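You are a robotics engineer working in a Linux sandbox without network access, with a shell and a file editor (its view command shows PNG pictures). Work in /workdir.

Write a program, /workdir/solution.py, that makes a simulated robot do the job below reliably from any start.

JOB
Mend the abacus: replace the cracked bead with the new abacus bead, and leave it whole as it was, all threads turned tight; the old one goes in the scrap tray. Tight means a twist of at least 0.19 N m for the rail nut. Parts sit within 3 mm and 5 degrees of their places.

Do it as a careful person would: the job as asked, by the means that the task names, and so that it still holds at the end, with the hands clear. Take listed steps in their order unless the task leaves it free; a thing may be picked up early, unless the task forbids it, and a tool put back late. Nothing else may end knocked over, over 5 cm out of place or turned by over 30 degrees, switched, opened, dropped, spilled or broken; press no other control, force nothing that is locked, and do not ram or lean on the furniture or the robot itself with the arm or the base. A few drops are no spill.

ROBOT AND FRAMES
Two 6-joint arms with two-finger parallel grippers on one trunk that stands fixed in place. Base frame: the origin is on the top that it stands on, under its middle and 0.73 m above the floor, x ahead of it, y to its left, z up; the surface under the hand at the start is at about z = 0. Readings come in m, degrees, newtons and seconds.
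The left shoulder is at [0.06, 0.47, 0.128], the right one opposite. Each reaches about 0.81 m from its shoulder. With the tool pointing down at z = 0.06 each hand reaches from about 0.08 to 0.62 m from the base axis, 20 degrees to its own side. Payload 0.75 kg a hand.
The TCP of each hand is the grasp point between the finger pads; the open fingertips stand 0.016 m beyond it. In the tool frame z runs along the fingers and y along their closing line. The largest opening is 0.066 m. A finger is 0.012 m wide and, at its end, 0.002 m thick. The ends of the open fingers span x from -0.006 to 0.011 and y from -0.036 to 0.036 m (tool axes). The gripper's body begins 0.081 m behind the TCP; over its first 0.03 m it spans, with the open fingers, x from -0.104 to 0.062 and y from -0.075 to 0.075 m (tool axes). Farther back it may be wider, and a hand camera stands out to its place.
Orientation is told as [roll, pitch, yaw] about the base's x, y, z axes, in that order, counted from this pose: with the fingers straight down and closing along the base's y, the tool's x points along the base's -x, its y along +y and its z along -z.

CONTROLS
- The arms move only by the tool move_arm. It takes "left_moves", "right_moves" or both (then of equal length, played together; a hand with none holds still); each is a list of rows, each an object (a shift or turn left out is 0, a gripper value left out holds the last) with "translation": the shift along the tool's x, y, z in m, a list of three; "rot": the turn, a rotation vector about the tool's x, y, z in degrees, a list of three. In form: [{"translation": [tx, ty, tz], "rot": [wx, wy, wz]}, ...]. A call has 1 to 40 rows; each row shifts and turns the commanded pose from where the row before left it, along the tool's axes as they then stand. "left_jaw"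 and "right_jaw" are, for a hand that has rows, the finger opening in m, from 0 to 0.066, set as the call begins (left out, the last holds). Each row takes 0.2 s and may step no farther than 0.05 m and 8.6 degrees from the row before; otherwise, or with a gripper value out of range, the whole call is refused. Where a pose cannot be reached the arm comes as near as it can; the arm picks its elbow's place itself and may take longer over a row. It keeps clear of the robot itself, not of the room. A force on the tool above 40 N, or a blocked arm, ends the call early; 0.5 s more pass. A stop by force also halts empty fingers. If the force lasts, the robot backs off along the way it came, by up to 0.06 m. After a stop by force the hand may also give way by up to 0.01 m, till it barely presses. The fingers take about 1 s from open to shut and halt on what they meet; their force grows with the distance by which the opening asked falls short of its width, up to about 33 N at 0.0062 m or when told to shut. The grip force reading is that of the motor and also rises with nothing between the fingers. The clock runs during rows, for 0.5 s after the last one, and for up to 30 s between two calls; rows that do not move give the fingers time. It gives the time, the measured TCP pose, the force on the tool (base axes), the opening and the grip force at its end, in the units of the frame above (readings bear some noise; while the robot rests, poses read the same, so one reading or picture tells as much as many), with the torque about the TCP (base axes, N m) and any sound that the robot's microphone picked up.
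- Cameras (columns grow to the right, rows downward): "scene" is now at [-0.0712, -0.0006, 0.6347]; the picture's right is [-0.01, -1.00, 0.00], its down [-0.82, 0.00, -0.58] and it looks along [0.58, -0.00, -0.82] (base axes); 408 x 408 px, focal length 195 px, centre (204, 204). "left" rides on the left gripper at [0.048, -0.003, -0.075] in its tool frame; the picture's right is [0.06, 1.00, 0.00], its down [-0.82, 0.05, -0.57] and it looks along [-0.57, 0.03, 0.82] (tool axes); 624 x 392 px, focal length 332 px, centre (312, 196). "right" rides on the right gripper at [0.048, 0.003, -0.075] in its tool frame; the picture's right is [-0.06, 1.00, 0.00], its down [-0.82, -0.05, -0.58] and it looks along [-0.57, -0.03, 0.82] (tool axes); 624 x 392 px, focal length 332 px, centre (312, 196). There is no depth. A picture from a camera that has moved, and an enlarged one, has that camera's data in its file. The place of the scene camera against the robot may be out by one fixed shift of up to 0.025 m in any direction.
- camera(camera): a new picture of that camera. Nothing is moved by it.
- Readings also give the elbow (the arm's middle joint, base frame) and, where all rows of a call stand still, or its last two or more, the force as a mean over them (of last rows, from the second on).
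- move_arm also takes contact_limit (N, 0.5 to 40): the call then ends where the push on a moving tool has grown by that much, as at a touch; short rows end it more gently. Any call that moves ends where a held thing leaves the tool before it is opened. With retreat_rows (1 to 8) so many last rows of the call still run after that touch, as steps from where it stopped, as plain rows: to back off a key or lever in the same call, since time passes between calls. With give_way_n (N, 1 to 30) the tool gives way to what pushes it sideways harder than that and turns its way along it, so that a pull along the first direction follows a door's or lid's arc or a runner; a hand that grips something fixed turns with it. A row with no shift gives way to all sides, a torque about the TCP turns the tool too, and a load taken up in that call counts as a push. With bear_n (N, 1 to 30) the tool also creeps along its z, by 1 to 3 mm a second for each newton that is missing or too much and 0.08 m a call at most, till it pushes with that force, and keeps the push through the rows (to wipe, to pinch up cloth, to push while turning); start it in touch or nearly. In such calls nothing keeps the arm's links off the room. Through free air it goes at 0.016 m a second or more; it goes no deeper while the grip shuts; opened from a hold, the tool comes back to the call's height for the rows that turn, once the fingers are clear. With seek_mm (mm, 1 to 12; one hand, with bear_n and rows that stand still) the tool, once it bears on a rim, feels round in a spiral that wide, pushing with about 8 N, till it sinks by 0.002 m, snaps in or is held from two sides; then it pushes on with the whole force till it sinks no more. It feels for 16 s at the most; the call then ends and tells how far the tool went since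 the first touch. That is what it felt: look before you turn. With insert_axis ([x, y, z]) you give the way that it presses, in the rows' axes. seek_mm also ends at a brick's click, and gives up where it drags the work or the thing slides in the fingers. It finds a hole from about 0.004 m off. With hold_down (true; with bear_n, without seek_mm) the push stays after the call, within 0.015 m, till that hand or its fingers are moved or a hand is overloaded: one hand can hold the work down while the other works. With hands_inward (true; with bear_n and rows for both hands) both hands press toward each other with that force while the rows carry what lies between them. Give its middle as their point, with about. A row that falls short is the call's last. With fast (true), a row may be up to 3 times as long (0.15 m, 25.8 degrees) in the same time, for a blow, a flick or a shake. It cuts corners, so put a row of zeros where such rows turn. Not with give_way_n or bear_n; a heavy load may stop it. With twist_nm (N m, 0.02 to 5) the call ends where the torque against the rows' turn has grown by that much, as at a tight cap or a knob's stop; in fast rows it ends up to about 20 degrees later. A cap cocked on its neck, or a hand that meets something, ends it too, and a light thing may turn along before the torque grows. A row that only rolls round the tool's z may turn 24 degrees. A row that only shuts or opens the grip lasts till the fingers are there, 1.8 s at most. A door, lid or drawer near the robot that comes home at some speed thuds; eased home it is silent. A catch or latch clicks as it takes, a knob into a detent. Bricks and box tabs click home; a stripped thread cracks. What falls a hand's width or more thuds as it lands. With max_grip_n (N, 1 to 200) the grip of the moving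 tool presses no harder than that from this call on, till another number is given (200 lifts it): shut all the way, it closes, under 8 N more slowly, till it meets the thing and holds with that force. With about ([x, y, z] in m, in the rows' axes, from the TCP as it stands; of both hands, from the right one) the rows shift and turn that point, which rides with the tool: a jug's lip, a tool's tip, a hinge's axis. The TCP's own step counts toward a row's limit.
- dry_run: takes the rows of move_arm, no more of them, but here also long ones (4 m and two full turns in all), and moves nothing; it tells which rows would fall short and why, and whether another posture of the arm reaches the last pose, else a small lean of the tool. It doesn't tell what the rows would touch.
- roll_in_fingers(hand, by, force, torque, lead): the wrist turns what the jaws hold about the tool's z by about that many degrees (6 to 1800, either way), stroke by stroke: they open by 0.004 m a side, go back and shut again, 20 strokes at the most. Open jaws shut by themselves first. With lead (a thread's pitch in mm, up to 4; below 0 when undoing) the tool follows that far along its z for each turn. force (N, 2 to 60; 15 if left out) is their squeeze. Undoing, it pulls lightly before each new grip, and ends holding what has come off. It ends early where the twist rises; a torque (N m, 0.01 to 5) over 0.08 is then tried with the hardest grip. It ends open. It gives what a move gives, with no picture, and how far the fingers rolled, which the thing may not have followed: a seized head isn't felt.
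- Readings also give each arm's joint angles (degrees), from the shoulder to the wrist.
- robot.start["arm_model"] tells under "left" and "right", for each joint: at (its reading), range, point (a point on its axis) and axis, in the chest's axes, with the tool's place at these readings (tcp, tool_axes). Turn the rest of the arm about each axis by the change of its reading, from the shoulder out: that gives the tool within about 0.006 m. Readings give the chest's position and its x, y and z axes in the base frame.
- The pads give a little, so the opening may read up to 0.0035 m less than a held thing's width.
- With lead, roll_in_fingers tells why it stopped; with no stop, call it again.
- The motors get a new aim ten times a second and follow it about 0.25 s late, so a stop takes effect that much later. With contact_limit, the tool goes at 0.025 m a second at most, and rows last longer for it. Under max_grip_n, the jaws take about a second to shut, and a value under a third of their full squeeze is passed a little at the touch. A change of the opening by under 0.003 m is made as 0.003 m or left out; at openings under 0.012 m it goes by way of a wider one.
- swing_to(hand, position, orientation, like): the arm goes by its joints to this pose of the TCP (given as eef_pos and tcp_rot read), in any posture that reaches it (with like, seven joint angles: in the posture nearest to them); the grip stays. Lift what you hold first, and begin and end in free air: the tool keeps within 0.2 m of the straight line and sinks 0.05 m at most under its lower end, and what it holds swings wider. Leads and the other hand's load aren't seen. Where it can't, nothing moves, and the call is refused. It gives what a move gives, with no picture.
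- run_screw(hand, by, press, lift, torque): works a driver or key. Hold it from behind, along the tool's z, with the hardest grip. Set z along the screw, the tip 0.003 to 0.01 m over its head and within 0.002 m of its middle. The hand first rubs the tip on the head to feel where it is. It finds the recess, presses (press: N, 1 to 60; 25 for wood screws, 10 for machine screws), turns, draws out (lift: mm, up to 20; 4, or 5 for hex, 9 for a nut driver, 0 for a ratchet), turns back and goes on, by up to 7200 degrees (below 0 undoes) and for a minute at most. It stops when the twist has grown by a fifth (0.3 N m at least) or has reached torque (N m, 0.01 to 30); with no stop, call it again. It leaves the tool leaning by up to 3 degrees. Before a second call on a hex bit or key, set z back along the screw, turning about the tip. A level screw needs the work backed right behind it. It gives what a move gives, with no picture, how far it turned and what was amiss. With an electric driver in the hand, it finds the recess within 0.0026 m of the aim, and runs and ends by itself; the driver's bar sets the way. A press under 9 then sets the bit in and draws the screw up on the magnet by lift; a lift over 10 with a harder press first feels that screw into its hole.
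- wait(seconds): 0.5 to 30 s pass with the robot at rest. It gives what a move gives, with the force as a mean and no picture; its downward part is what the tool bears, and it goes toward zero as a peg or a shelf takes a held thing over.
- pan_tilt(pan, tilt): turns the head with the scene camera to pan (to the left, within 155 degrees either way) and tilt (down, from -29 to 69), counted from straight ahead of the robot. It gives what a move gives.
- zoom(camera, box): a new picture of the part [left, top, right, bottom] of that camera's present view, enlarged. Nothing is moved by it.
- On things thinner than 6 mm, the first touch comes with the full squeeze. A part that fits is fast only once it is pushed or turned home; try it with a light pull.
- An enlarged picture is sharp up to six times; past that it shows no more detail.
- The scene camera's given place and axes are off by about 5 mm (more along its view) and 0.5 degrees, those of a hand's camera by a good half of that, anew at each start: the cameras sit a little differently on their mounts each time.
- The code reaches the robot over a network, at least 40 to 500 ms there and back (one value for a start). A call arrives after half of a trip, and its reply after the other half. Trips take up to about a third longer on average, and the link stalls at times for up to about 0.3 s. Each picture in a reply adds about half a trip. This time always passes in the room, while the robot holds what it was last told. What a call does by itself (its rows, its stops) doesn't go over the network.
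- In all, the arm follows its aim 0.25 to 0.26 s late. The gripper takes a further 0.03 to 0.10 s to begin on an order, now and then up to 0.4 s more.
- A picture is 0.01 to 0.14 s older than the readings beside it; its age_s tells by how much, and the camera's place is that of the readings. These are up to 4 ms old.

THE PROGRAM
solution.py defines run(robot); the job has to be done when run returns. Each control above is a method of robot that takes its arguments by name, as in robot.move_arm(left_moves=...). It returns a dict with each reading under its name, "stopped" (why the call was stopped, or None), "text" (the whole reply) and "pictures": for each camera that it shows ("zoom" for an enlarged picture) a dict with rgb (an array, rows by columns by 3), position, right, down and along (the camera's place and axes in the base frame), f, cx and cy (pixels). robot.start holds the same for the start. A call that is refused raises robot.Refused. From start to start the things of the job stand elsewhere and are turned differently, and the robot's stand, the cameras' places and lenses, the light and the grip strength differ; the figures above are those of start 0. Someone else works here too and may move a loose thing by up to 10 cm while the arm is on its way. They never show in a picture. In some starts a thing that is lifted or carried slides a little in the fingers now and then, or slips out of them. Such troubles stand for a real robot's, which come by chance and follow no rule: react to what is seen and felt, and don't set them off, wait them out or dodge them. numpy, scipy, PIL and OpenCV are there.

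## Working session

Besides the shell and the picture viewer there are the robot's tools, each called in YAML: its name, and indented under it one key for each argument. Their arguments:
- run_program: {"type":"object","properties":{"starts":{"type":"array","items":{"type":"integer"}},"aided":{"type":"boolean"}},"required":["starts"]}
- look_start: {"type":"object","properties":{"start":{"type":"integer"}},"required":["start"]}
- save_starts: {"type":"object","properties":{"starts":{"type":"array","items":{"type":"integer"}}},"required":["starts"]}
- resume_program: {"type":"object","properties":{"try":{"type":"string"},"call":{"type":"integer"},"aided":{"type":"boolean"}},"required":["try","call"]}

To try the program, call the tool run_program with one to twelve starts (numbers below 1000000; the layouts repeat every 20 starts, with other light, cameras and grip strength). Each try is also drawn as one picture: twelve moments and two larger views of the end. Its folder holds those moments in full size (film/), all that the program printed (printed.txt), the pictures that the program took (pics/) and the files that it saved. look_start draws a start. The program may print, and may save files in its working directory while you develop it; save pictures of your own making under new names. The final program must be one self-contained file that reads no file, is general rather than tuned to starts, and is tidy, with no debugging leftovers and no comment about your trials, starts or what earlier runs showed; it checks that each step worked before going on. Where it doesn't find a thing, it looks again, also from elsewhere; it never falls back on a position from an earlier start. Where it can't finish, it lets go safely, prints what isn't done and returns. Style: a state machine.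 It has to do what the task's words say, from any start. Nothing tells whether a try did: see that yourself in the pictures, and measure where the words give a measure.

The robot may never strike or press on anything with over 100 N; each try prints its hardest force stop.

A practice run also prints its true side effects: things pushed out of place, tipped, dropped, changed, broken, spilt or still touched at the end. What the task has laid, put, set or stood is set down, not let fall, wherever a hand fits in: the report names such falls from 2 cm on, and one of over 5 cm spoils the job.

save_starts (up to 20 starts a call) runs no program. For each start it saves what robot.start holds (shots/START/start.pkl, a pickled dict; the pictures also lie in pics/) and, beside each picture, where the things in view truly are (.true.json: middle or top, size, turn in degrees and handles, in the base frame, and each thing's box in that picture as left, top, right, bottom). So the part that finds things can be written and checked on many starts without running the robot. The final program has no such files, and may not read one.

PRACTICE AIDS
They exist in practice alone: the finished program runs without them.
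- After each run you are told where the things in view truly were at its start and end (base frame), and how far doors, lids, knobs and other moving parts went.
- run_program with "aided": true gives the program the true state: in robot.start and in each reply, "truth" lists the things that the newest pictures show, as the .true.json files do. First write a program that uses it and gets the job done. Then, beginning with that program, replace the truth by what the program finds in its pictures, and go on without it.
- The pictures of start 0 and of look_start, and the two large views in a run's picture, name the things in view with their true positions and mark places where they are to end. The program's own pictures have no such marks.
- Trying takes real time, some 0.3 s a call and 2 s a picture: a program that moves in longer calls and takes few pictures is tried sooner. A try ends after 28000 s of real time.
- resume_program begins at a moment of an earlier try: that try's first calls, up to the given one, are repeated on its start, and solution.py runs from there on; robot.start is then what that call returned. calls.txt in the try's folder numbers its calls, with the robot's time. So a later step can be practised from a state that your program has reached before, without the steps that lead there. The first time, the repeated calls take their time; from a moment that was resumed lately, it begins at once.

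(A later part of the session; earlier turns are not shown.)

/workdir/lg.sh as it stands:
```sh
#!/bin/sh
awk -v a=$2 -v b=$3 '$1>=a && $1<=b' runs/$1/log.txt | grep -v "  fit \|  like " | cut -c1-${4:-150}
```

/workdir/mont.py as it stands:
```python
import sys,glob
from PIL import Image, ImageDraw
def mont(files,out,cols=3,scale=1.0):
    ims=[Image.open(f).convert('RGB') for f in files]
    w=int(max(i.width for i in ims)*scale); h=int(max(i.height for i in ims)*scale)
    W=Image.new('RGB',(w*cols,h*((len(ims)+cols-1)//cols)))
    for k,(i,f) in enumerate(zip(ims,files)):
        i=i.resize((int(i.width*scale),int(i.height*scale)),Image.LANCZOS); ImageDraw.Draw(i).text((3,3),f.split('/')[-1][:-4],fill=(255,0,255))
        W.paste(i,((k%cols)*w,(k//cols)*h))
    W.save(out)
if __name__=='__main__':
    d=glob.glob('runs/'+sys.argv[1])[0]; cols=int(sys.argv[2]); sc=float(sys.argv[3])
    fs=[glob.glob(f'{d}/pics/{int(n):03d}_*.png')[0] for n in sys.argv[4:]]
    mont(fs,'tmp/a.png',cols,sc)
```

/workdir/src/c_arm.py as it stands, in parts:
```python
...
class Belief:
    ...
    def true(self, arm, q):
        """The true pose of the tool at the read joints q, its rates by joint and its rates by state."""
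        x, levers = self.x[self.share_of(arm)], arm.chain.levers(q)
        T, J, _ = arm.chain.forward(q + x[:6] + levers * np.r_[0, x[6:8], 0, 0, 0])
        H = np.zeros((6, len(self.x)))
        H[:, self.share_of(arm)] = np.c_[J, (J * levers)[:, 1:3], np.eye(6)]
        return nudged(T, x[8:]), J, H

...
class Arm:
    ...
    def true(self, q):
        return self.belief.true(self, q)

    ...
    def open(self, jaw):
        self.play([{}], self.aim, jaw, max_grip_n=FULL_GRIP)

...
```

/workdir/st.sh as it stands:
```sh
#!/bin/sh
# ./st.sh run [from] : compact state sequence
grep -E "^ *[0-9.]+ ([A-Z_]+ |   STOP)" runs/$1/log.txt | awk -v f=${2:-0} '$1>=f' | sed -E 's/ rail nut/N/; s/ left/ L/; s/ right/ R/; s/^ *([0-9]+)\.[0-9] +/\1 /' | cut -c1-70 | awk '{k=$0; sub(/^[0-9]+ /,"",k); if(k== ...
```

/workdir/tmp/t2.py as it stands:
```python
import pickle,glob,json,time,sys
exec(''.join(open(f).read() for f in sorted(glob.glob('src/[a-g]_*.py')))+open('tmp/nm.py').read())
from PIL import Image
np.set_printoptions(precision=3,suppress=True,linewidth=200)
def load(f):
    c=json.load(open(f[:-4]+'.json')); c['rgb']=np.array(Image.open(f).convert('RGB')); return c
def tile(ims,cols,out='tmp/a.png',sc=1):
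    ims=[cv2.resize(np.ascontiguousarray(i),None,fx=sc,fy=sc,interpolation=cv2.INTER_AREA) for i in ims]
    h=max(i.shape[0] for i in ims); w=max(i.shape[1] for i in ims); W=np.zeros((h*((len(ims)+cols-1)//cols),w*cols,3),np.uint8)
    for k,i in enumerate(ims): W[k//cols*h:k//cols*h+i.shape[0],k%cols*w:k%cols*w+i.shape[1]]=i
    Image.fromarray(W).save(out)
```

```bash
cd /workdir && for e in "019_start46 708 728" "019_start50 322 338" "019_start51 446 461" "019_start51 709 724" "019_start58 146 161" "019_start58 709 724" "021_start74 428 447" "017_start5 122 138"; do set -- $e; echo "== $e"; ./lg.sh $1 $2 $3 110 | grep -v "scan\|sight\|settle\|set_aim"; done
```

```text
== 019_start46 708 728
 709.1    travel left [131. 238.  58.] yaw -105 lean 0 top 215 miss [-0.37  1.78 -0.06]
 709.1     lying True [130.25 238.89   0.  ] yaw 59.8 tilt -0
 710.9     line [130. 237.  32.] miss [0.13 0.42 0.68] [0.16 0.03 0.26]
 710.9     lying True [130.08 238.48   0.  ] yaw 59.8 tilt -0
 712.4     line [130. 237.  18.] miss [ 0.24 -0.42 -0.03] [-0.   -0.08  0.01]
 714.0     shut () w 0.0243 z 17.8
 715.6     line [130. 237.  58.] miss [ 1.07  0.92 -0.85] [ 0.34 -0.21 -0.01]
 715.6     gauge True [ 0.14  0.03 -0.25] [ 0.    1.58 -0.  ]
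 715.6 PUT_ON far rail nut left
 720.6    STOP stopped in row 17 (left hand): the held thing left the tool; the commanded pose is now the meas
 720.6 RECOVER far rail nut left
 725.3     line [207.  38. 248.] miss [  2.01  -1.89 -11.11] [1.19 0.15 0.05]
 726.1 SEARCH far rail nut left
 728.0    travel left [284.  29. 259.] yaw -150 lean 17 top 259 miss [-1.   -1.56 -0.98]
 728.0       TRUTH [('rail nut', [0.027, 0.09, 0.008], 180)]
 728.0     on_abacus lost [208.33  36.72 200.54]
== 019_start50 322 338
 323.2     roll 275 z 188.0 J6 -120 tw -0.05
 323.2     stud True [-0.33 -0.44  4.93]
 328.7     shut (200,) w 0.0229 z 186.9
 331.1    STOP stopped in row 6 (left hand): the held thing left the tool; the commanded pose is now the measu
 331.1 RECOVER far rail nut left
 336.5     line [360.  21. 220.] miss [  3.37  -2.6  -13.48] [1.39 0.69 0.06]
 337.5 UNSCREW far rail nut left
== 019_start51 446 461
 447.1    travel left [213. 302.  58.] yaw 0 lean 2 top 215 miss [-0.13 -3.23  1.98]
 447.1     lying True [212.91 304.69   0.  ] yaw -149.6 tilt 0
 448.9     line [215. 305.  32.] miss [ 1.15  2.68 -0.98] [ 0.1  -0.34  0.53]
 449.7     lying True [213.04 304.75   0.  ] yaw -149.6 tilt 0
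 451.1     line [215. 305.  18.] miss [ 0.1  -0.04 -0.04] [-0.09 -0.15  0.04]
 452.7     shut () w 0.0267 z 17.3
 454.5    STOP stopped in row 6 (left hand): the held thing left the tool; the commanded pose is now the measu
 454.5 RECOVER bead left
 459.5     line [216. 304.  90.] miss [-2.83  4.09 -4.88] [1.41 1.07 0.52]
 460.3 SEARCH bead left
== 019_start51 709 724
 710.6     line [150. 172.  32.] miss [ 0.02  0.43 -1.25] [-0.01 -0.03  0.07]
 710.6     lying True [149.54 173.5    0.  ] yaw -90.0 tilt -0
 712.3     line [150. 171.  18.] miss [-0.12 -0.53  0.09] [ 0.11 -0.06 -0.1 ]
 713.9     shut () w 0.0244 z 17.4
 715.7     line [150. 171.  58.] miss [-1.61  2.42 -1.83] [ 0.01  0.39 -0.07]
 715.7     gauge True [ 1.32 -0.1  -0.71] [ 0.14  2.34 -0.  ]
 715.7 PUT_ON far rail nut left
 717.6    STOP stopped in row 4 (left hand): the held thing left the tool; the commanded pose is now the measu
 717.6 RECOVER far rail nut left
 722.5     line [151. 167. 186.] miss [-0.81  2.99 -7.67] [1.02 0.46 0.03]
 723.3 SEARCH far rail nut left
== 019_start58 146 161
 146.0     line [294. 247. 211.] miss [-0.64 -0.   -0.95] [ 0.2   0.17 -0.47]
 146.0 SET_DOWN near rail nut left
 152.0    travel left [164. 225.  58.] yaw -90 lean 3 top 215 miss [-0.46  0.51 -0.24]
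 152.0     gauge True [-2.57 -0.03  0.33] [ 0.09  1.9  -0.01]
 154.5    STOP stopped in row 6 (left hand): the held thing left the tool; the commanded pose is now the measu
 154.5 RECOVER near rail nut left
 159.8     line [164. 225.  60.] miss [-2.51  3.65 -5.36] [1.19 0.89 0.28]
 160.6 SEARCH near rail nut left
== 019_start58 709 724
 709.9    travel left [164. 159.  58.] yaw -90 lean 0 top 215 miss [-1.19 -1.24  0.65]
 709.9     lying True [163.88 160.57   0.  ] yaw -89.5 tilt -0
 711.9     line [164. 159.  32.] miss [0.44 0.71 0.08] [-0.14 -0.34  0.33]
 711.9     lying True [164.17 160.14   0.  ] yaw -89.5 tilt -0
 714.0     line [164. 158.  18.] miss [-0.96  0.02 -0.46] [ 0.26  0.39 -0.04]
 715.7     shut () w 0.0227 z 17.5
 717.5    STOP stopped in row 6 (left hand): the held thing left the tool; the commanded pose is now the measu
 717.5 RECOVER far rail nut left
 722.6     line [164. 158.  88.] miss [ 0.05  1.68 -4.87] [0.93 0.31 0.01]
 723.5 SEARCH far rail nut left
== 021_start74 428 447
 433.7     shut () w 0.0258 z 100.4
 437.4     line [187.  97. 188.] miss [-1.04 -0.23 -1.08] [-0.19 -0.04 -0.48]
 437.4     gauge True [ 0.64 -0.03  6.03] [ 0.03 -0.65 -0.  ]
 437.4 SCRAP cracked bead left
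 440.0    STOP stopped in row 4 (left hand): the held thing left the tool; the commanded pose is now the measu
 440.0 RECOVER cracked bead left
 445.1     line [206.  74. 246.] miss [-0.08  1.14 -6.03] [ 0.87  0.27 -0.23]
 446.0 SEARCH cracked bead left
== 017_start5 122 138
 122.7     shut (200,) w 0.0243 z 186.4
 124.5     roll z 186.5 J6 -17
 124.5 LIFT_NUT near rail nut left
 127.2     line [327. 248. 197.] miss [ 1.5  -0.56 -0.14] [ 0.05 -0.09 -0.04]
 127.2     gauge True [-2.02  0.01  0.24] [-0.14  2.18  0.  ]
 127.2     on_frame (array([-96.25,  -1.41, 179.85]), array([179.85, 179.85])) belief [-96.5   -2.38 180.1 ]
 128.8     line [327. 248. 211.] miss [ 1.85 -0.81 -0.15] [ 0.04 -0.08 -0.13]
 128.8 SET_DOWN near rail nut left
 131.7    STOP stopped in row 8 (left hand): the held thing left the tool; the commanded pose is now the measu
 131.7 RECOVER near rail nut left
 136.8     line [324. 367. 246.] miss [-1.7   0.35 -1.55] [0.31 0.48 0.13]
 137.7 SEARCH near rail nut left
```

```bash
cd /workdir && ./lg.sh 021_start62 674 740 160 | grep -v "scan\|set_aim"; awk '$1>=686 && $1<=730' runs/021_start62/log.txt | grep "fit.*n7\|fit.*n6" | cut -c1-40 | tr '\n' ';'
```

```text
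 674.6     line [216. 236.  57.] miss [-1.28  0.62 -2.06] [0.12 0.3  0.26]
 674.6     lying True [211.76 238.47   0.  ] yaw -120.1 tilt 0
 674.6 PICK_UP new bead left
 678.1    travel left [212. 237.  58.] yaw -90 lean 2 top 60 miss [ 1.37 -0.49  2.95]
 678.1     lying True [212.32 238.     0.  ] yaw -120.1 tilt 0
 680.4     line [212. 236.  32.] miss [ 1.56 -0.21  1.06] [-0.18 -0.33 -0.45]
 680.4     settle None 0.0s [ 1.56 -0.21  1.06] -> [ 1.56 -0.21  1.06] [-0.18 -0.33 -0.45]
 680.4     lying True [212.12 238.07   0.  ] yaw -120.1 tilt 0
 682.4     line [212. 236.  18.] miss [-0.25  1.31 -0.93] [ 0.08  0.04 -0.04]
 684.5     settle None 2.1s [-0.25  1.31 -0.93] -> [ 0.22 -1.08  1.01] [-0.41 -0.08  0.07]
 686.2     shut () w 0.0272 z 17.0
 688.2     line [212. 236.  58.] miss [-2.3   2.29 -2.59] [0.55 0.5  0.15]
 688.2     gauge True [-0.27 -0.01 -1.78] [ 0.23 -0.02 -0.01]
 688.2 PUT_ON new bead left
 693.3    travel left [333.  85. 190.] yaw -89 lean 2 top 215 miss [-1.59  0.52 -2.78]
 693.3     gauge True [-0.25 -0.13 -1.9 ] [ 0.64 -0.22 -0.02]
 693.3     sight True [332.86 101.03] 270.82
 695.4     line [333.  99. 183.] miss [0.17 0.36 0.48] [-0.1   0.21 -0.09]
 695.4     gauge True [-0.2  -0.1  -1.87] [ 0.55 -0.02 -0.02]
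 699.0     settle None 3.6s [ 0.56  0.5  -4.52] -> [ 0.6  -0.53 -0.97] [ 0.28  0.55 -0.16]
 700.6     line [333.  99. 170.] miss [ 0.45 -1.18 -1.62] [ 0.43  0.16 -0.18]
 701.6     slide True 1.0s [ 0.45 -1.18  2.38] -> [ 0.25 -1.28  3.08] [0.44 0.16 0.01]
 701.6     gauge True [-0.18 -0.07 -1.87] [ 0.45  0.08 -0.01]
 701.6     on_frame (array([ -0.25,  -0.2 , 153.75]), array([153.75, 153.75])) belief [  0.04  -0.1  153.68]
 705.9     line [333.  99. 100.] miss [ -0.64   0.49 -14.42] [ 1.38  0.79 -0.1 ]
 707.3     line [333.  99. 103.] miss [ -0.14   0.2  -11.5 ] [ 1.06  0.4  -0.28]
 708.7     line [333.  99. 100.] miss [ -0.42   0.57 -13.85] [ 1.05  0.6  -0.11]
 710.2     line [334.  99.  96.] miss [  0.25   1.34 -13.3 ] [ 1.35  0.53 -0.14]
 710.2     pass_height failed 0.10467875796127096 -1
 710.2     gauge False [-0.18 -0.07 -1.87] [ 0.45  0.08 -0.01]
 710.2     on_frame None belief [ 3.05  0.86 93.43]
 715.0     line [333.  99. 186.] miss [-0.23 -1.97  2.53] [-0.17  0.09 -0.58]
 715.0 PUT_ON new bead left
 716.1     line [333.  84. 190.] miss [-2.32 -5.4   2.51] [-0.39 -0.22 -0.88]
 716.1     gauge True [ 1.56  0.76 -5.71] [0.42 5.97 0.02]
 716.1 SET_DOWN new bead left
 722.6    travel left [211. 238.  52.] yaw -90 lean 8 top 215 miss [-0.01  2.22  2.48]
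 722.6     gauge True [ 2.07  0.03 -7.99] [ 1.45  3.97 -0.08]
 725.3     line [212. 237.   8.] miss [ 0.79  0.78 -8.33] [ 0.38 -0.03  0.17]
 726.4     line [211. 236.  11.] miss [-0.05  0.19 -5.54] [0.01 0.09 0.39]
 727.6     line [211. 236.   8.] miss [ 0.06 -0.   -8.42] [ 0.09  0.11 -0.02]
 729.2    STOP stopped in row 3 (left hand): the force on the tool passed its limit at 52 N (the readings are from after the stop); the commanded pose is now th
 729.2 RECOVER new bead left
 733.2     line [211. 236.  47.] miss [-3.99  4.68 -6.74] [ 1.02  0.81 -0.35]
 734.2 SET_DOWN new bead left
 736.6    travel left [212. 237.  50.] yaw -90 lean 6 top 60 miss [0.58 0.19 0.96]
 736.6     gauge True [ 1.98 -0.5  -8.31] [ 2.9   3.07 -0.18]
 739.6    STOP stopped in row 6 (left hand): the force on the tool passed its limit at 46 N (the readings are from after the stop); the commanded pose is now th
 739.6 RECOVER new bead left
 688.2       fit v100 n6 0.97 69 [0.21 0; 693.3       fit v101 n6 0.88 46 [-0.05 ; 695.4       fit v102 n6 0.91 48 [-0.02 ; 701.6       fit v103 n6 0.85 45 [-0.01 ; 710.2       fit v104 n6 0.50 8 [-0.07  ; 710.2       fit v104 n6 0.08 1 [-0.21 -; 710.2       fit v104 n6 0.44 7 [-0.07 -; 710.2       fit v104 n6 0.20 4 [-0.79 -; 710.2       fit v104 n6 0.53 8 [0.13 0.; 716.1       fit v105 n6 0.41 17 [1.96 0; 716.1       fit v105 n6 0.36 16 [4.95 0; 716.1       fit v105 n6 0.19 10 [ 4.61 ; 716.1       fit v105 n6 0.31 17 [5.05 0; 716.1       fit v105 n6 0.62 26 [-2.05 ; 722.6       fit v106 n6 0.75 50 [-1.1  ;
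```

View /workdir/runs/021_start62/film.png

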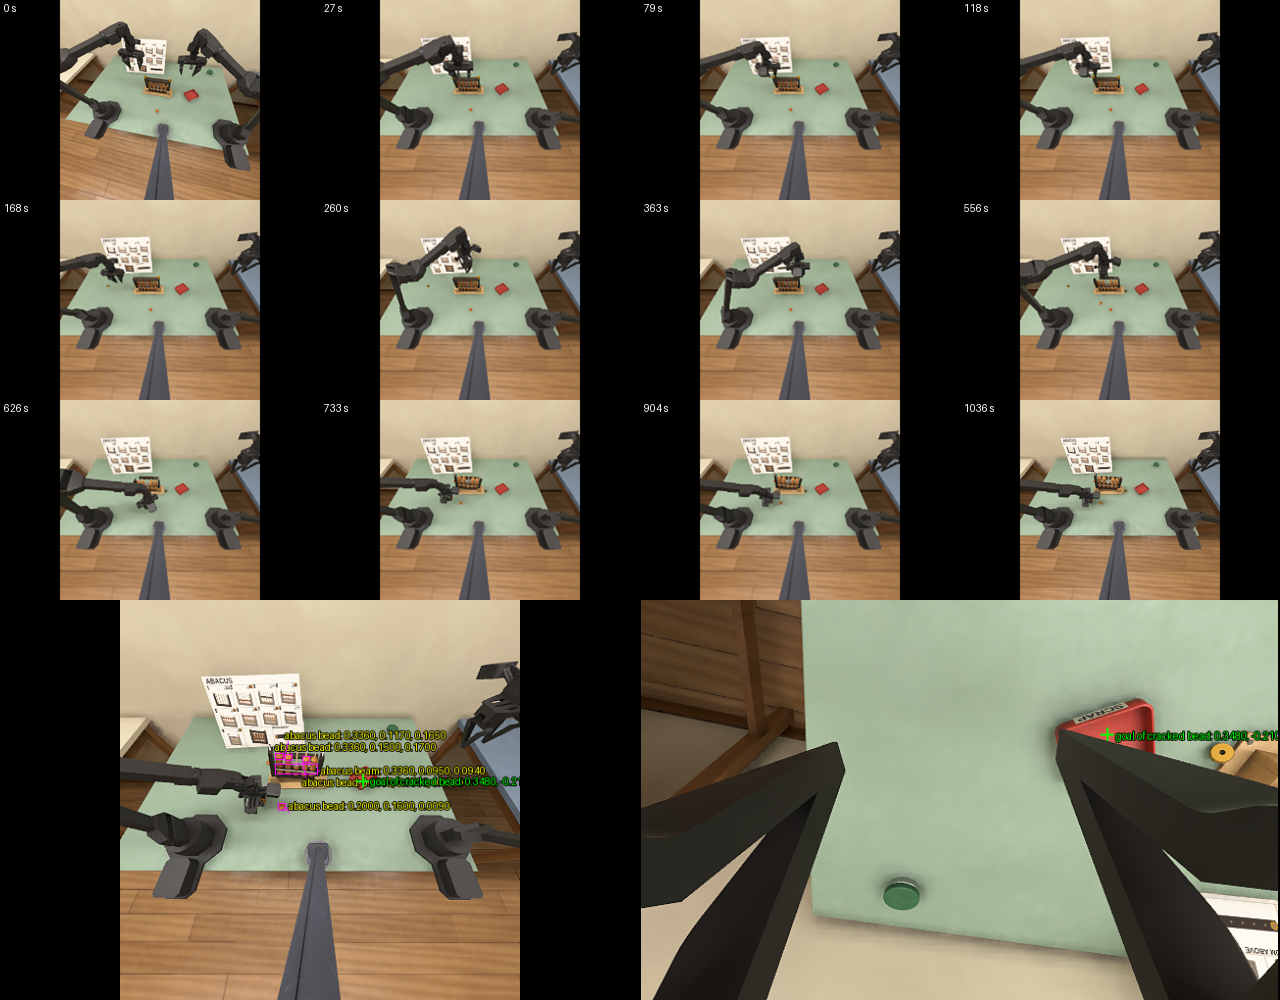

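```bash
cd /workdir && cat > vv.sh <<'EOF'
#!/bin/sh
# ./vv.sh RUN t0 t1 : picture numbers in a time span
awk -v a=$2 -v b=$3 '$1>=a && $1<=b' runs/$1/log.txt | grep -o "v[0-9][0-9][0-9]" | uniq | tr '\n' ' '; echo
EOF
chmod +x vv.sh; cat > mv.py <<'EOF'
import sys
from mont import mont
# python3 mv.py cols scale run:n,n,n run:n ...
fs=[f'runs/{a.split(":")[0]}/v{int(n):03d}.jpg' for a in sys.argv[3:] for n in a.split(':')[1].split(',')]
mont(fs,'tmp/a.png',int(sys.argv[1]),float(sys.argv[2]))
EOF
awk '$1>=566 && $1<=606' runs/021_start62/log.txt | cut -c1-130 | grep -v "n178\|n17[0-9]\|n16[0-9]"; for s in "64 322 335" "65 283 306" "66 383 396" "69 318 335"; do set -- $s; ./vv.sh 021_start$1 $2 $3; done
```

```text
 566.9     line [333. 100. 188.] miss [-1.07  0.94  0.69] [-0.21  0.34 -0.  ]
 566.9       fit v081 n6 0.97 69 [-0.08  0.    1.52] [-0.48  0.62  0.  ]
 566.9       like 0.95
 566.9     gauge True [ 0.13 -0.07 -1.53] [ 0.48  0.62 -0.01]
 566.9 SCRAP cracked bead left
 566.9 SET_DOWN cracked bead left
 566.9 DROP cracked bead 0 19 [334. 100. 171.] abacus axes [  1.   1. 171.]
 572.4 RECOVER cracked bead left
 578.2     line [335.  99. 219.] miss [ 0.23 -1.33  1.39] [-0.21 -0.01 -0.  ]
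 579.2     set_aim [ 0.    0.01 -0.03 -0.   -0.02 -0.  ]
 579.2 SEARCH cracked bead left
 582.6    travel left [250. 420. 320.] yaw -17 lean 0 top 320 miss [-2.28  0.06 -1.64]
 583.9    travel right [ 250. -420.  320.] yaw 17 lean 0 top 320 miss [-0.81  1.28 -0.64]
 586.9    travel left [263. 138. 226.] yaw -60 lean 6 top 312 miss [ 1.42 -1.35 -1.03]
 586.9     scan v082 tray [ 349.08 -203.39] [('far rail nut', array([323.53, -58.2 ])), ('rail', array([485.74, 111.15])), ('bead'
 589.6    travel left [363. 134. 226.] yaw -45 lean 6 top 226 miss [-0.29  0.11 -1.01]
 589.6     scan v083 tray [ 349.08 -203.39] [('far rail nut', array([323.53, -58.2 ])), ('rail', array([485.74, 111.15])), ('bead'
 593.4    travel left [250. 420. 320.] yaw -17 lean 0 top 320 miss [0.27 0.95 1.89]
 593.4     scan v086 tray [ 349.08 -203.39] [('far rail nut', array([323.53, -58.2 ])), ('rail', array([485.74, 111.15])), ('bead'
 593.4     scan v086 tray [ 349.08 -203.39] [('far rail nut', array([323.53, -58.2 ])), ('rail', array([485.74, 111.15])), ('bead'
 593.4     scan v086 tray [ 349.08 -203.39] [('far rail nut', array([323.53, -58.2 ])), ('rail', array([485.74, 111.15])), ('bead'
 593.4 PICK_UP cracked bead left
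 593.4 LOOK_CLOSER cracked bead left
 600.5    travel left [167. 366. 279.] yaw 105 lean 9 top 316 miss [0.47 2.23 0.71]
 600.5       fit v087 n6 0.55 17 [-3.38 -2.65 -0.58] [-0. -0.  0.]
 600.5       fit v087 n6 0.53 16 [-1.2  -2.68 -2.04] [1.09 0.01 0.  ]
 600.5       fit v087 n6 0.24 7 [-1.19 -0.01 -1.2 ] [3.62 0.01 0.  ]
 600.5       fit v087 n6 0.35 11 [1.62 0.76 2.02] [-1.96  0.01 -0.  ]
 600.5       fit v087 n6 0.48 15 [1.64 2.84 2.48] [3.07 0.   0.  ]
 600.5       fit v087 n6 0.41 12 [4.53 1.66 3.22] [0.13 0.01 0.  ]
 600.5       fit v087 n6 0.26 8 [ 0.95 -1.3   0.86] [ 1.77 -0.   -0.  ]
 600.5       fit v087 n6 0.51 18 [ 1.56 -2.7   0.04] [ 0.42 -0.   -0.  ]
 600.5       fit v087 n6 0.37 13 [ 1.42 -4.41 -0.77] [ 0.65 -0.   -0.  ]
 600.5       fit v087 n6 0.59 19 [-0.24 -1.43 -2.78] [-7.72  0.02 -0.  ]
 600.5       fit v087 n6 0.42 10 [-0.05  0.1  -0.32] [3.24 0.   0.  ]
 600.5       fit v087 n6 0.52 13 [ 2.72  2.78 -3.35] [7.57 0.01 0.  ]
 600.5       fit v087 n6 0.38 8 [-1.94 -0.16  1.74] [0.71 0.01 0.  ]
 600.5     lying False [138.06 493.93   0.  ] yaw -0.0 tilt 0
 600.5 SEARCH cracked bead left
 605.2    travel left [167. 366. 279.] yaw 105 lean 8 top 279 miss [ 0.95  0.19 -1.02]
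 605.2     scan v088 tray [ 349.08 -203.39] [('far rail nut', array([323.53, -58.2 ])), ('rail', array([485.74, 111.15])), ('bead'
 605.2 PICK_UP cracked bead left
 605.2 LOOK_CLOSER cracked bead left
 605.2 FAIL the cracked bead lies out of reach ('lying', array([  1.05, 430.44,   0.  ]), 0)
 605.2 PICK_UP new bead left
v048 v049 v050 
v046 v047 v048 v049 v052 
v056 v057 v058 v059 
v049 v050 v051 v052 
```

```bash
cd /workdir && python3 mv.py 3 .7 021_start64:48,49 021_start65:46,47,52 021_start66:56,57 021_start69:49,50; for s in "64 322 335" "65 283 306" "66 383 396" "69 318 335"; do set -- $s; ./lg.sh 021_start$1 $2 $3 | grep "TRUTH\|on_abacus\|sight" | cut -c1-140; done
```

```text
 325.2     sight False [285.49   3.01] 89.93
 327.8     sight False [285.49   3.01] 89.93
 286.5     sight False [326.21 153.1 ] 269.87
 289.1     sight False [326.21 153.1 ] 269.87
 387.0     sight False [237.66 100.18] 270.31
 390.0     sight False [237.66 100.18] 270.31
 324.0     sight False [282.05   0.71] 269.66
 326.8     sight False [282.05   0.71] 269.66
```

View /workdir/tmp/a.png

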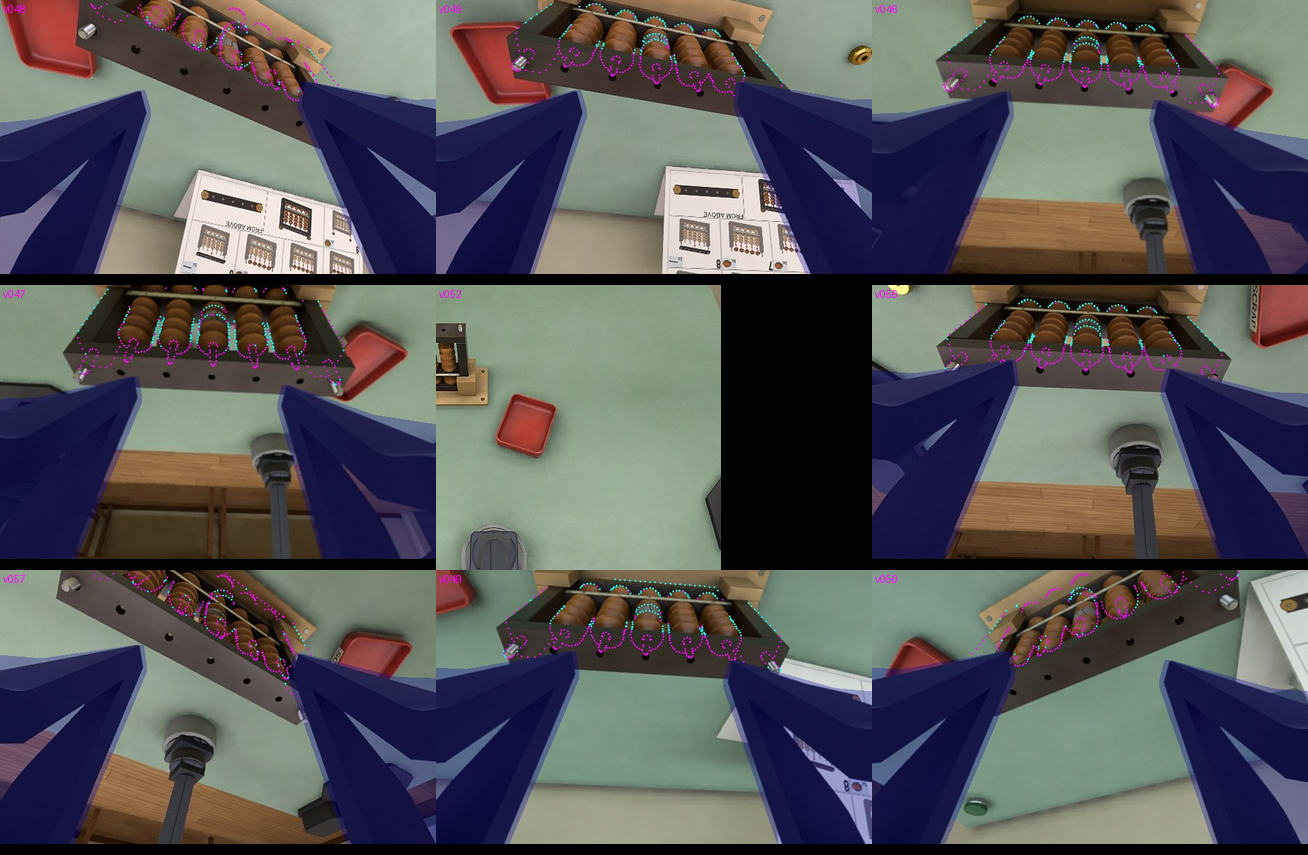

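```bash
cd /workdir && for s in "62 170 303" "63 322 483" "71 799 942" "73 658 843" "74 593 852"; do set -- $s; echo "== $s"; ./lg.sh 021_start$1 $2 $3 200| grep "TRUTH" | cut -c8-160 | sort | uniq -c | sort -rn | head -3;  ./lg.sh 021_start$1 $2 $3 | grep "on_abacus\|lying \|STOP\|[A-Z_]\{6,\} " | grep -v TRUTH | cut -c1-100 | head -12; ./vv.sh 021_start$1 $2 $3; done
```

```text
== 62 170 303
 170.0 RECOVER near rail nut left
 177.5 SEARCH near rail nut left
v030 v033 v034 v035 v036 v037 v038 v039 v040 v041 v042 v043 v044 v045 v046 v047 v048 v049 v050 v051 
== 63 322 483
 322.9 RECOVER far rail nut left
 328.8 SEARCH far rail nut left
 334.7     on_abacus lost [239.55  82.33 197.85]
 337.4     on_abacus lost [239.55  82.33 197.85]
v052 v053 v054 v055 v058 v059 v060 v061 v062 v063 v064 v065 v066 v067 v068 v069 v070 v071 v072 v073 v074 v075 
== 71 799 942
 802.2 RECOVER rail left
 808.1 SEARCH rail left
 809.8 PICK_UP rail left
 813.4     lying False [162.72 181.12   0.  ] yaw -120.0 tilt 0
 813.4 SEARCH rail left
 816.8 PICK_UP rail left
 820.4     lying False [163.19 181.02   0.  ] yaw -120.0 tilt 0
 820.4 SEARCH rail left
 941.8 FINISH rail left
v128 v129 v130 v131 v132 v135 v136 v137 v138 v139 v140 v141 v142 v143 v144 v145 v146 v147 v148 v149 v150 v151 v152 v153 v154 
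== 73 658 843
      7       TRUTH [('cus rail', [0.172, 0.127, 0.015], 90), ('rail nut', [0.23, 0.405, 0.008], 180)]
      1       TRUTH [('cus rail', [0.172, 0.127, 0.015], 90)]
 661.3 RECOVER rail left
 667.4 SEARCH rail left
 668.9 PICK_UP rail left
 672.2     lying True [176.16 116.08   0.  ] yaw -120.3 tilt 0
 674.3     lying True [177.7 117.8   0. ] yaw -120.2 tilt 0
 684.3 PICK_UP rail left
 687.4     lying False [177.7 117.8   0. ] yaw -120.2 tilt 0
 687.4 SEARCH rail left
 695.7 PICK_UP rail left
 704.1     lying False [ 572.1  -542.22    0.  ] yaw 180.0 tilt 0
 704.1 SEARCH rail right
 710.9 PICK_UP rail right
v104 v105 v106 v107 v108 v111 v112 v113 v116 v117 v118 v121 v122 v123 v124 v125 v126 v127 v128 v129 v130 v131 v132 v133 v134 v135 v136 v137 v138 v139 
== 74 593 852
     29       TRUTH [('cus bead', [0.34, 0.505, 0.011], 138)]
 595.8 RECOVER bead left
 601.8 SEARCH bead left
 719.4    STOP stopped in row 16 (left hand): the force on the tool passed its limit at 61 N (the re
 719.4 RECOVER bead left
 724.8 SEARCH bead left
 851.6 PICK_UP bead right
v095 v098 v099 v100 v101 v102 v103 v104 v105 v106 v107 v108 v109 v110 v111 v112 v113 v116 v117 v118 v119 v120 v121 v122 v123 v124 v125 v126 v127 v128 v129 v130 v131 v132 v133 v134 
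```

```bash
cd /workdir && python3 mv.py 4 .52 021_start62:30,31,32,34,35,36 021_start63:52,53,54,55,56,57 021_start71:128,129 021_start73:104,106; python3 - <<'EOF'
import json,glob
for s in (62,63):
    fs=sorted(glob.glob(f'/workdir/runs/021_start{s}/pics/*.true.json'))
    print(len(fs))
EOF
```

```text
0
0
```

View /workdir/tmp/a.png

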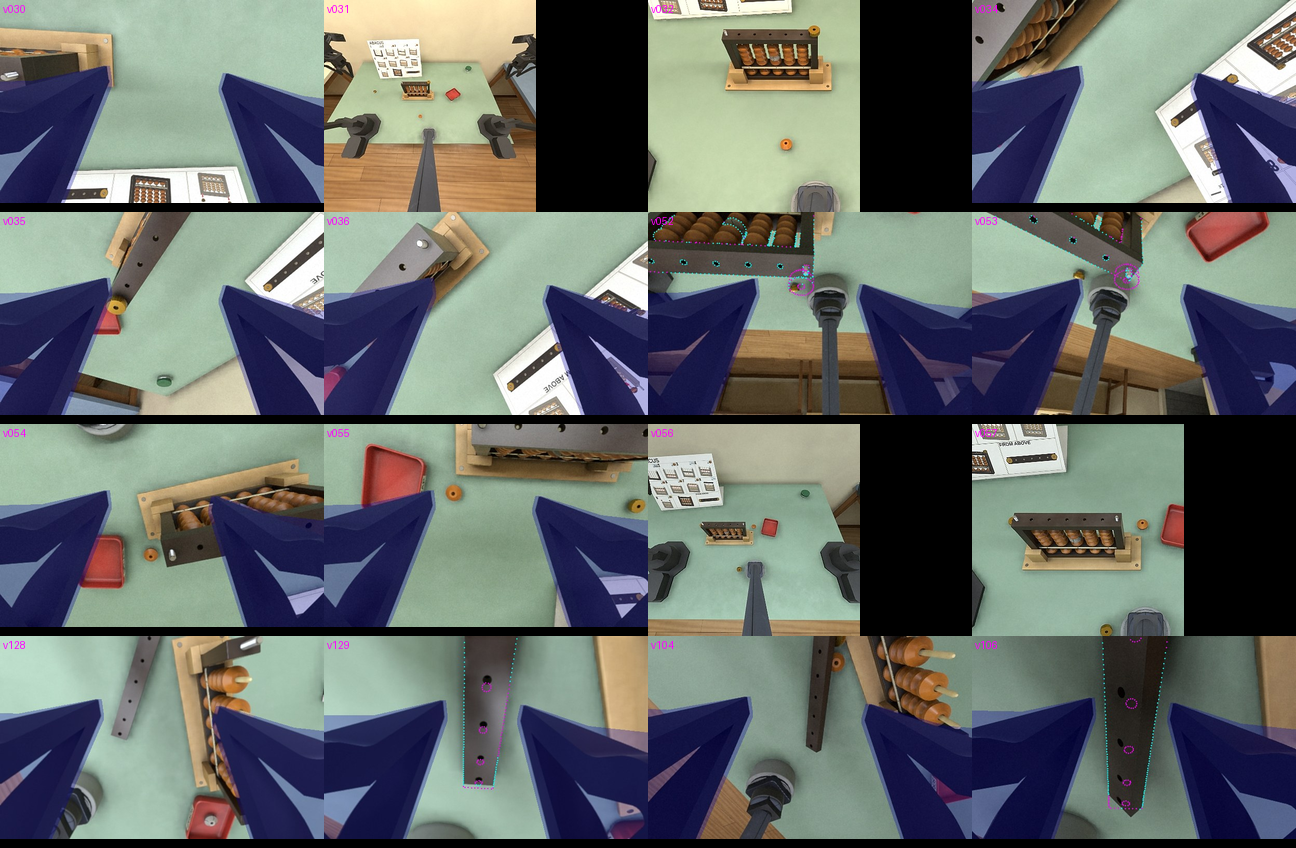

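```bash
cd /workdir && ./lg.sh 021_start60 725 870 130 | grep -v "scan\|set_aim\|TRUTH" | head -50; echo; ./lg.sh 021_start74 700 725 130 | grep -v "scan\|set_aim\|TRUTH"; echo; ./st.sh 021_start75 820 | cut -c1-1500; ./lg.sh 021_start75 855 935 130 | grep -v "scan\|set_aim" | head -60
```

```text
 725.2 RECOVER bead left
 730.7     line [257. 321. 150.] miss [ 1.41 -0.45 -0.55] [ 0.13  0.16 -0.3 ]
 731.6 SEARCH bead left
 733.4    travel left [263. 316. 226.] yaw -135 lean 17 top 226 miss [-0.75 -0.14  1.27]
 733.4 PICK_UP bead left
 740.2    STOP stopped in row 27 (left hand): the arm was blocked (arm near the robot's body); the commanded pose is now the measu
 740.2    TEXT left hand out of reach, approached as far as the arm can: row 26 (row 26: the arm would meet the robot's body; shor
 740.2 RECOVER bead left
 745.1     line [179. 439. 147.] miss [-4.25  0.85 -6.57] [0.6  2.09 0.01]
 746.0 PICK_UP bead left
 750.4    TEXT left hand out of reach, approached as far as the arm can: row 17 (row 17: the arm would meet the robot's body; shor
 752.3    TEXT left hand out of reach, approached as far as the arm can: row 1 (row 1: the arm would meet the robot's body; short 
 752.3     line [180. 439.  57.] miss [ -3.36   0.2  -35.53] [0.06 0.15 0.13]
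 752.3    travel left [180. 439.  57.] yaw -15 lean 35 top 215 miss [ -3.36   0.2  -35.53]
 752.3     lying True [174.38 440.58   0.  ] yaw 180.0 tilt 0
 757.2    TEXT left hand out of reach, approached as far as the arm can: row 5 (row 5: the arm would meet the robot's body; short 
 757.2     line [181. 439.  31.] miss [ -0.79   0.05 -64.66] [-0.16 -0.63  0.07]
 758.1    TEXT left hand out of reach, approached as far as the arm can: row 1 (row 1: the arm would meet the robot's body; short 
 759.0    TEXT left hand out of reach, approached as far as the arm can: row 1 (row 1: the arm would meet the robot's body; short 
 760.0    TEXT left hand out of reach, approached as far as the arm can: row 1 (row 1: the arm would meet the robot's body; short 
 760.9    TEXT left hand out of reach, approached as far as the arm can: row 1 (row 1: the arm would meet the robot's body; short 
 761.8    TEXT left hand out of reach, approached as far as the arm can: row 1 (row 1: the arm would meet the robot's body; short 
 762.8    TEXT left hand out of reach, approached as far as the arm can: row 1 (row 1: the arm would meet the robot's body; short 
 763.7     settle None 6.5s [ -0.79   0.05 -64.66] -> [ 19.53 -11.21 -83.93] [-0.97 -0.06  0.19]
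 763.7     lying True [175.16 440.35   0.  ] yaw 180.0 tilt 0
 766.3    TEXT left hand out of reach, approached as far as the arm can: row 6 (row 6: joint 5 at its end (1 is at the shoulder); 
 766.3     line [182. 439.  17.] miss [-144.16   35.88 -229.09] [ 2.22 -4.45 -2.02]
 768.0    TEXT left hand out of reach, approached as far as the arm can: row 5 (row 5: joint 5 at its end (1 is at the shoulder); 
 768.0     settle None 1.7s [-144.16   35.88 -229.09] -> [  32.68  -26.73 -231.85] [ 2.3  -5.84  1.84]
 769.7     shut () w 0.0 z 248.4
 772.2    TEXT left hand out of reach, approached as far as the arm can: row 1 (row 1: joint 5 at its end (1 is at the shoulder); 
 772.2     line [182. 439.  57.] miss [  31.5   -25.96 -191.35] [ 2.33 -6.46  1.43]
 772.2 PICK_UP bead left
 773.4    TEXT left hand out of reach, approached as far as the arm can: row 1 (row 1: joint 5 at its end (1 is at the shoulder); 
 778.4    TEXT left hand out of reach, approached as far as the arm can: row 16 (row 16: the arm would meet the robot's body; shor
 778.4     line [182. 439.  57.] miss [  5.65  -7.33 -41.78] [ 0.55 -1.8   0.29]
 778.4    travel left [182. 439.  57.] yaw -15 lean 37 top 310 miss [  5.65  -7.33 -41.78]
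 778.4     lying True [174.96 440.17   0.  ] yaw 180.0 tilt 0
 783.7    TEXT left hand out of reach, approached as far as the arm can: row 6 (row 6: the arm would meet the robot's body; short 
 783.7     line [182. 438.  31.] miss [  8.6   -9.32 -71.19] [-0.09 -2.55  0.11]
 784.6    TEXT left hand out of reach, approached as far as the arm can: row 1 (row 1: the arm would meet the robot's body; short 
 785.5    TEXT left hand out of reach, approached as far as the arm can: row 1 (row 1: the arm would meet the robot's body; short 
 785.5     settle None 1.8s [  8.6   -9.32 -71.19] -> [  8.51  -9.22 -70.7 ] [-0.11 -2.65  0.11]
 785.5     lying True [174.95 440.43   0.  ] yaw 180.0 tilt 0
 787.7    TEXT left hand out of reach, approached as far as the arm can: row 4 (row 4: joint 5 at its end (1 is at the shoulder); 
 787.7     line [182. 439.  17.] miss [ -25.85  -16.1  -226.44] [  1.65 -11.45   1.71]
 789.4    TEXT left hand out of reach, approached as far as the arm can: row 5 (row 5: the arm would meet the robot's body; short 
 789.4     settle None 1.7s [ -25.85  -16.1  -226.44] -> [ 144.21  -81.54 -201.11] [-4.19 -1.85 -8.05]
 790.4    TEXT left hand out of reach, approached as far as the arm can: row 1 (row 1: the arm would meet the robot's body; short 
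 790.4     shut () w 0.0 z 218.0

 701.3    TEXT left hand out of reach, approached as far as the arm can: row 3 (row 3: joint 5 at its end (1 is at the shoulder); 
 704.4    TEXT left hand out of reach, approached as far as the arm can: row 12 (row 12: joint 5 at its end (1 is at the shoulder)
 715.1    TEXT left hand out of reach, approached as far as the arm can: row 2 (row 2: joint 5 at its end (1 is at the shoulder); 
 715.1     line [-74. 620. 300.] miss [-64.38 197.55  10.63] [-13.54 -20.56 -25.76]
 715.1    travel left [-74. 620. 300.] yaw -75 lean 30 top 310 miss [-64.38 197.55  10.63]
 719.4    STOP stopped in row 16 (left hand): the force on the tool passed its limit at 61 N (the readings are from after the stop
 719.4 RECOVER bead left
 723.9     line [197. 237. 210.] miss [-0.77  2.08 -2.66] [-0.86  1.36 -0.29]
 724.8 SEARCH bead left

| 821 PICK_UP nearN L | 821 LOOK_CLOSER nearN L | 824 PICK_UP nearN L | 824 LOOK_CLOSER nearN L | 824 FAIL the nearN lies out of reach ('lying', array([405.25, 205.92,  | 824 PICK_UP farN L | 847 SET_DOWN farN R | 855 DROP farN 27 30 [162.  -1.  89.] abacus axes [ 103. -175.   89.] | 858 RECOVER farN R | 864 SEARCH farN R | 871 PICK_UP farN R | 890 SET_DOWN farN L | 898 PICK_UP farN L | 909 STOP stopped in row 1 (left hand): the force on the tool passed it | 909 RECOVER farN L | 914 PICK_UP farN L | 922 STOP stopped in row 1 (left hand): the force on the tool passed it | 922 RECOVER farN L | 928 PICK_UP farN L | 939 SET_DOWN farN L | 945 PICK_UP farN L | 955 STOP stopped in row 1 (left hand): the force on the tool passed it | 955 RECOVER farN L | 960 PICK_UP farN L | 968 STOP stopped in row 1 (left hand): the force on the tool passed it | 968 RECOVER farN L | 973 PICK_UP farN L | 983 STOP stopped in row 1 (left hand): the force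 on the tool passed it | 983 RECOVER farN L | 988 PICK_UP farN L | 997 STOP stopped in row 2 (left hand): the force on the tool passed it | 997 RECOVER farN L | 1003 PICK_UP farN L | 1011 STOP stopped in row 1 (left hand): the force on the tool passed i | 1011 RECOVER farN L | 1016 PICK_UP farN L | 1025 STOP stopped in row 1 (left hand): the force on the tool passed i | 1025 RECOVER farN L | 1030 PICK_UP farN L | 1038 STOP stopped in row 1 (left hand): the force on the tool passed i | 1038 RECOVER farN L | 1043 PICK_UP farN L | 1052 STOP stopped in row 
 855.4 DROP far rail nut 27 30 [162.  -1.  89.] abacus axes [ 103. -175.   89.]
 858.5 RECOVER far rail nut right
 863.3     line [169.  -7.  89.] miss [-0.11  0.25  1.15] [ 0.21  0.23 -0.13]
 864.1 SEARCH far rail nut right
 867.3    travel right [165.  -3. 228.] yaw -30 lean 17 top 228 miss [ 1.21 -1.03 -0.09]
 867.3       TRUTH [('cus bead', [0.338, 0.1, 0.125], 180)]
 871.5    travel right [ 250. -420.  320.] yaw 17 lean 0 top 320 miss [-0.51  1.13  1.53]
 871.5       TRUTH [('cus bead', [0.338, 0.1, 0.125], 180)]
 871.5 PICK_UP far rail nut right
 873.4    travel right [ 250. -420.  320.] yaw 17 lean 0 top 320 miss [ 0.24 -0.45 -0.34]
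 878.4    travel left [144. -33.  58.] yaw -30 lean 10 top 303 miss [ 2.1   3.06 -0.31]
 878.4       TRUTH [('cus bead', [0.338, 0.1, 0.125], 180)]
 878.4     lying True [138.01 -23.8    0.  ] yaw 0.0 tilt 0
 882.6     line [141. -26.  32.] miss [-0.89 -1.13  2.63] [-0.11  0.27  0.41]
 882.6     settle None 0.0s [-0.89 -1.13  2.63] -> [-0.89 -1.13  2.63] [-0.11  0.27  0.41]
 882.6       TRUTH [('cus bead', [0.338, 0.1, 0.125], 180)]
 882.6     lying True [138.63 -24.3    0.  ] yaw 0.0 tilt 0
 884.0     line [142. -26.  18.] miss [-1.   -0.73 -1.42] [ 0.03 -0.29  0.11]
 887.2     settle None 3.2s [-1.   -0.73 -1.42] -> [-1.11 -0.6  -1.33] [ 0.6  -0.04 -0.6 ]
 888.8     shut () w 0.0238 z 18.8
 890.4     line [142. -26.  58.] miss [-0.16  3.53  8.18] [-0.03  0.03 -0.1 ]
 890.4       TRUTH [('cus bead', [0.338, 0.1, 0.125], 180)]
 890.4     gauge True [-2.98  0.13  4.88] [ -0.17 -10.82  -0.01]
 890.4 SET_DOWN far rail nut left
 894.0    travel left [212. 157.  62.] yaw -90 lean 11 top 62 miss [1.09 2.36 7.33]
 894.0       TRUTH [('cus bead', [0.338, 0.1, 0.125], 180)]
 894.0     gauge True [-2.44  0.05  4.71] [-0.27 -9.15 -0.03]
 896.2     line [212. 157.  20.] miss [0.93 1.41 1.24] [-0.11 -0.08  0.34]
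 898.8     line [212. 156.  58.] miss [-0.4   0.6   0.93] [ 0.14 -0.04 -0.15]
 898.8       TRUTH [('cus bead', [0.338, 0.1, 0.125], 180)]
 898.8     lying True [211.19 160.07   0.  ] yaw -90.3 tilt 0
 898.8 PICK_UP far rail nut left
 901.5    travel left [211. 158.  58.] yaw -90 lean 0 top 60 miss [-0.12  0.6   2.48]
 901.5       TRUTH [('cus bead', [0.338, 0.1, 0.125], 180)]
 901.5     lying True [211.36 159.76   0.  ] yaw -90.3 tilt 0
 903.3     line [211. 158.  32.] miss [-0.36  0.27  0.83] [ 0.11 -0.06 -0.3 ]
 903.3     settle None 0.0s [-0.36  0.27  0.83] -> [-0.36  0.27  0.83] [ 0.11 -0.06 -0.3 ]
 903.3       TRUTH [('cus bead', [0.338, 0.1, 0.125], 180)]
 903.3     lying True [211.63 159.51   0.  ] yaw -90.3 tilt 0
 904.8     line [212. 158.  18.] miss [ 0.77 -0.28 -2.61] [ 0.24 -0.22  0.02]
 909.0    STOP stopped in row 1 (left hand): the force on the tool passed its limit at 42 N (the readings are from after the stop)
 909.0 RECOVER far rail nut left
 913.3     line [211. 157.  50.] miss [-3.51  5.58  1.18] [0.48 0.48 0.02]
 914.1 PICK_UP far rail nut left
 915.9    travel left [212. 158.  58.] yaw -90 lean 0 top 60 miss [0.17 0.24 1.39]
 915.9       TRUTH [('cus bead', [0.338, 0.1, 0.125], 180)]
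 915.9     lying True [211.46 160.11   0.  ] yaw -90.3 tilt 0
 917.8     line [211. 158.  32.] miss [0.44 0.34 2.42] [-0.19 -0.25 -0.01]
 917.8     settle None 0.0s [0.44 0.34 2.42] -> [0.44 0.34 2.42] [-0.19 -0.25 -0.01]
 917.8       TRUTH [('cus bead', [0.338, 0.1, 0.125], 180)]
 917.8     lying True [211.51 159.36   0.  ] yaw -90.3 tilt 0
 919.3     line [212. 157.  18.] miss [-0.01  0.07 -3.02] [ 0.1  -0.03 -0.49]
 922.9    STOP stopped in row 1 (left hand): the force on the tool passed its limit at 41 N (the readings are from after the stop)
 922.9 RECOVER far rail nut left
 927.2     line [211. 157.  51.] miss [-2.08  3.85  0.38] [0.35 0.3  0.3 ]
 928.1 PICK_UP far rail nut left
 929.9    travel left [212. 157.  58.] yaw -90 lean 0 top 60 miss [ 0.86 -1.04  0.56]
 929.9       TRUTH [('cus bead', [0.338, 0.1, 0.125], 180)]
 929.9     lying True [211.27 159.92   0.  ] yaw -90.3 tilt 0
 931.7     line [211. 158.  32.] miss [-0.09  1.26  0.78] [-0.21 -0.33  0.17]
```

```bash
cd /workdir && cat tmp/plan.py | head -50; ls shots | tr '\n' ' '; python3 - <<'EOF'
import pickle, numpy as np
s=pickle.load(open('/workdir/shots/0/start.pkl','rb'))
print(s['arm_model']['left']['range'], s['arm_model']['left']['at'])
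EOF
grep -h "lying True" runs/021_start*/log.txt | awk '{t=$NF; if (t<0) t=-t; if (t>10) print FILENAME, $0}' | cut -c1-90 | awk '{k=$(NF-5) $(NF-4); if (k!=p) print; p=k}' | head -30
```

```text
exec(open('tmp/t2.py').read())
import collections
class R:
    class Refused(Exception): pass
    def __init__(s, n): s.start = pickle.load(open(f'shots/{n}/start.pkl','rb'))
rng = np.random.default_rng(int(sys.argv[1])); res = collections.Counter()
for n, c in [(0,(.338,.1)),(3,(.188,.15)),(4,(.288,0)),(12,(.238,.05))]:
    job = Job(R(n)); job.belief.x[:3] = *c, -np.pi/2; job.room.bare[:] = (XY[...,0] > -.03) & (XY[...,0] < .6)
    leaf = patch(level((.52,.25)), (.08,.17)); job.room.taken |= leaf; job.room.bare &= ~leaf
    eyes, plan = job.eyes, job.plan; eyes.tray = level((.3,-.2))
    w = min(job.arms, key=lambda arm: np.linalg.norm(job.belief.abacus[:3,3] - arm.chain.shoulder))
    for p in eyes.parts: p.arm = w
    for k in range(int(sys.argv[2])):
        part = [eyes.nuts[0], eyes.nuts[1], eyes.beads[0,3]][k % 3]
        while True:
            xy = eyes.home(part)[:2,3] + rng.normal(0, .07, 2)
            loc = np.abs(apply(inv(job.belief.abacus), np.r_[xy,0]))
            if xy[0] > .06 and xy[0] < .42 and not (loc[0] < .117+.013 and loc[1] < .027+.013): break
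        tilt = rng.choice([0, np.pi/2, np.pi/2, np.pi]) if part.kind == 'nut' else rng.choice([0, .7, np.pi/2])
        part.where, part.T, part.tilt = 'lying', level(xy, rng.uniform(-3.14,3.14), eyes.floor(xy)), tilt
        seq = ['%s %.0f' % (part.kind, np.degrees(tilt))]; t = time.time(); end = 'loop'
        for step_ in range(6):
            g = plan.grasp(part)
            if g is None: end = 'nograsp'; break
            arm, grip, hold = g; arm.load, arm.hold, part.where = part, hold, 'hand'; job.arm = arm
            seq.append('%s p%.0f' % (arm.hand[0], np.degrees(np.arccos(-(part.T @ grip)[2,2]))))
            if arm is part.arm and job.squarely_held(): end = 'ok'; arm.load = None; break
            spot = plan.spot(arm, eyes.home(part)[:2,3]); arm.load = None
            if spot is None: end = 'nospot'; break
            part.note(spot); part.where = 'lying'; part.T[2,3] = 0
            seq.append('down %.0f' % np.degrees(part.tilt))
            part.tilt = np.round(part.tilt / (np.pi/2)) * np.pi/2
        part.where = 'abacus'; res[end] += 1
        print(n, (apply(inv(job.belief.abacus), np.r_[xy,0])[:2]*1000).round(), end, seq, '%.1fs' % (time.time()-t))
print(res)
0 1 10 11 12 13 14 15 16 17 18 19 2 3 4 5 6 7 8 9 [[-175.0, 175.0], [-104.0, 70.0], [0.0, 0.0], [2.0, 178.0], [-175.0, 175.0], [-105.0, 126.0], [-175.0, 175.0]] [49.93, 5.56, 0.0, 77.15, 0.1, 98.5, 49.71]
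- 1104.1     lying True [175.76 441.47   0.  ] yaw -83.4 tilt 40
```

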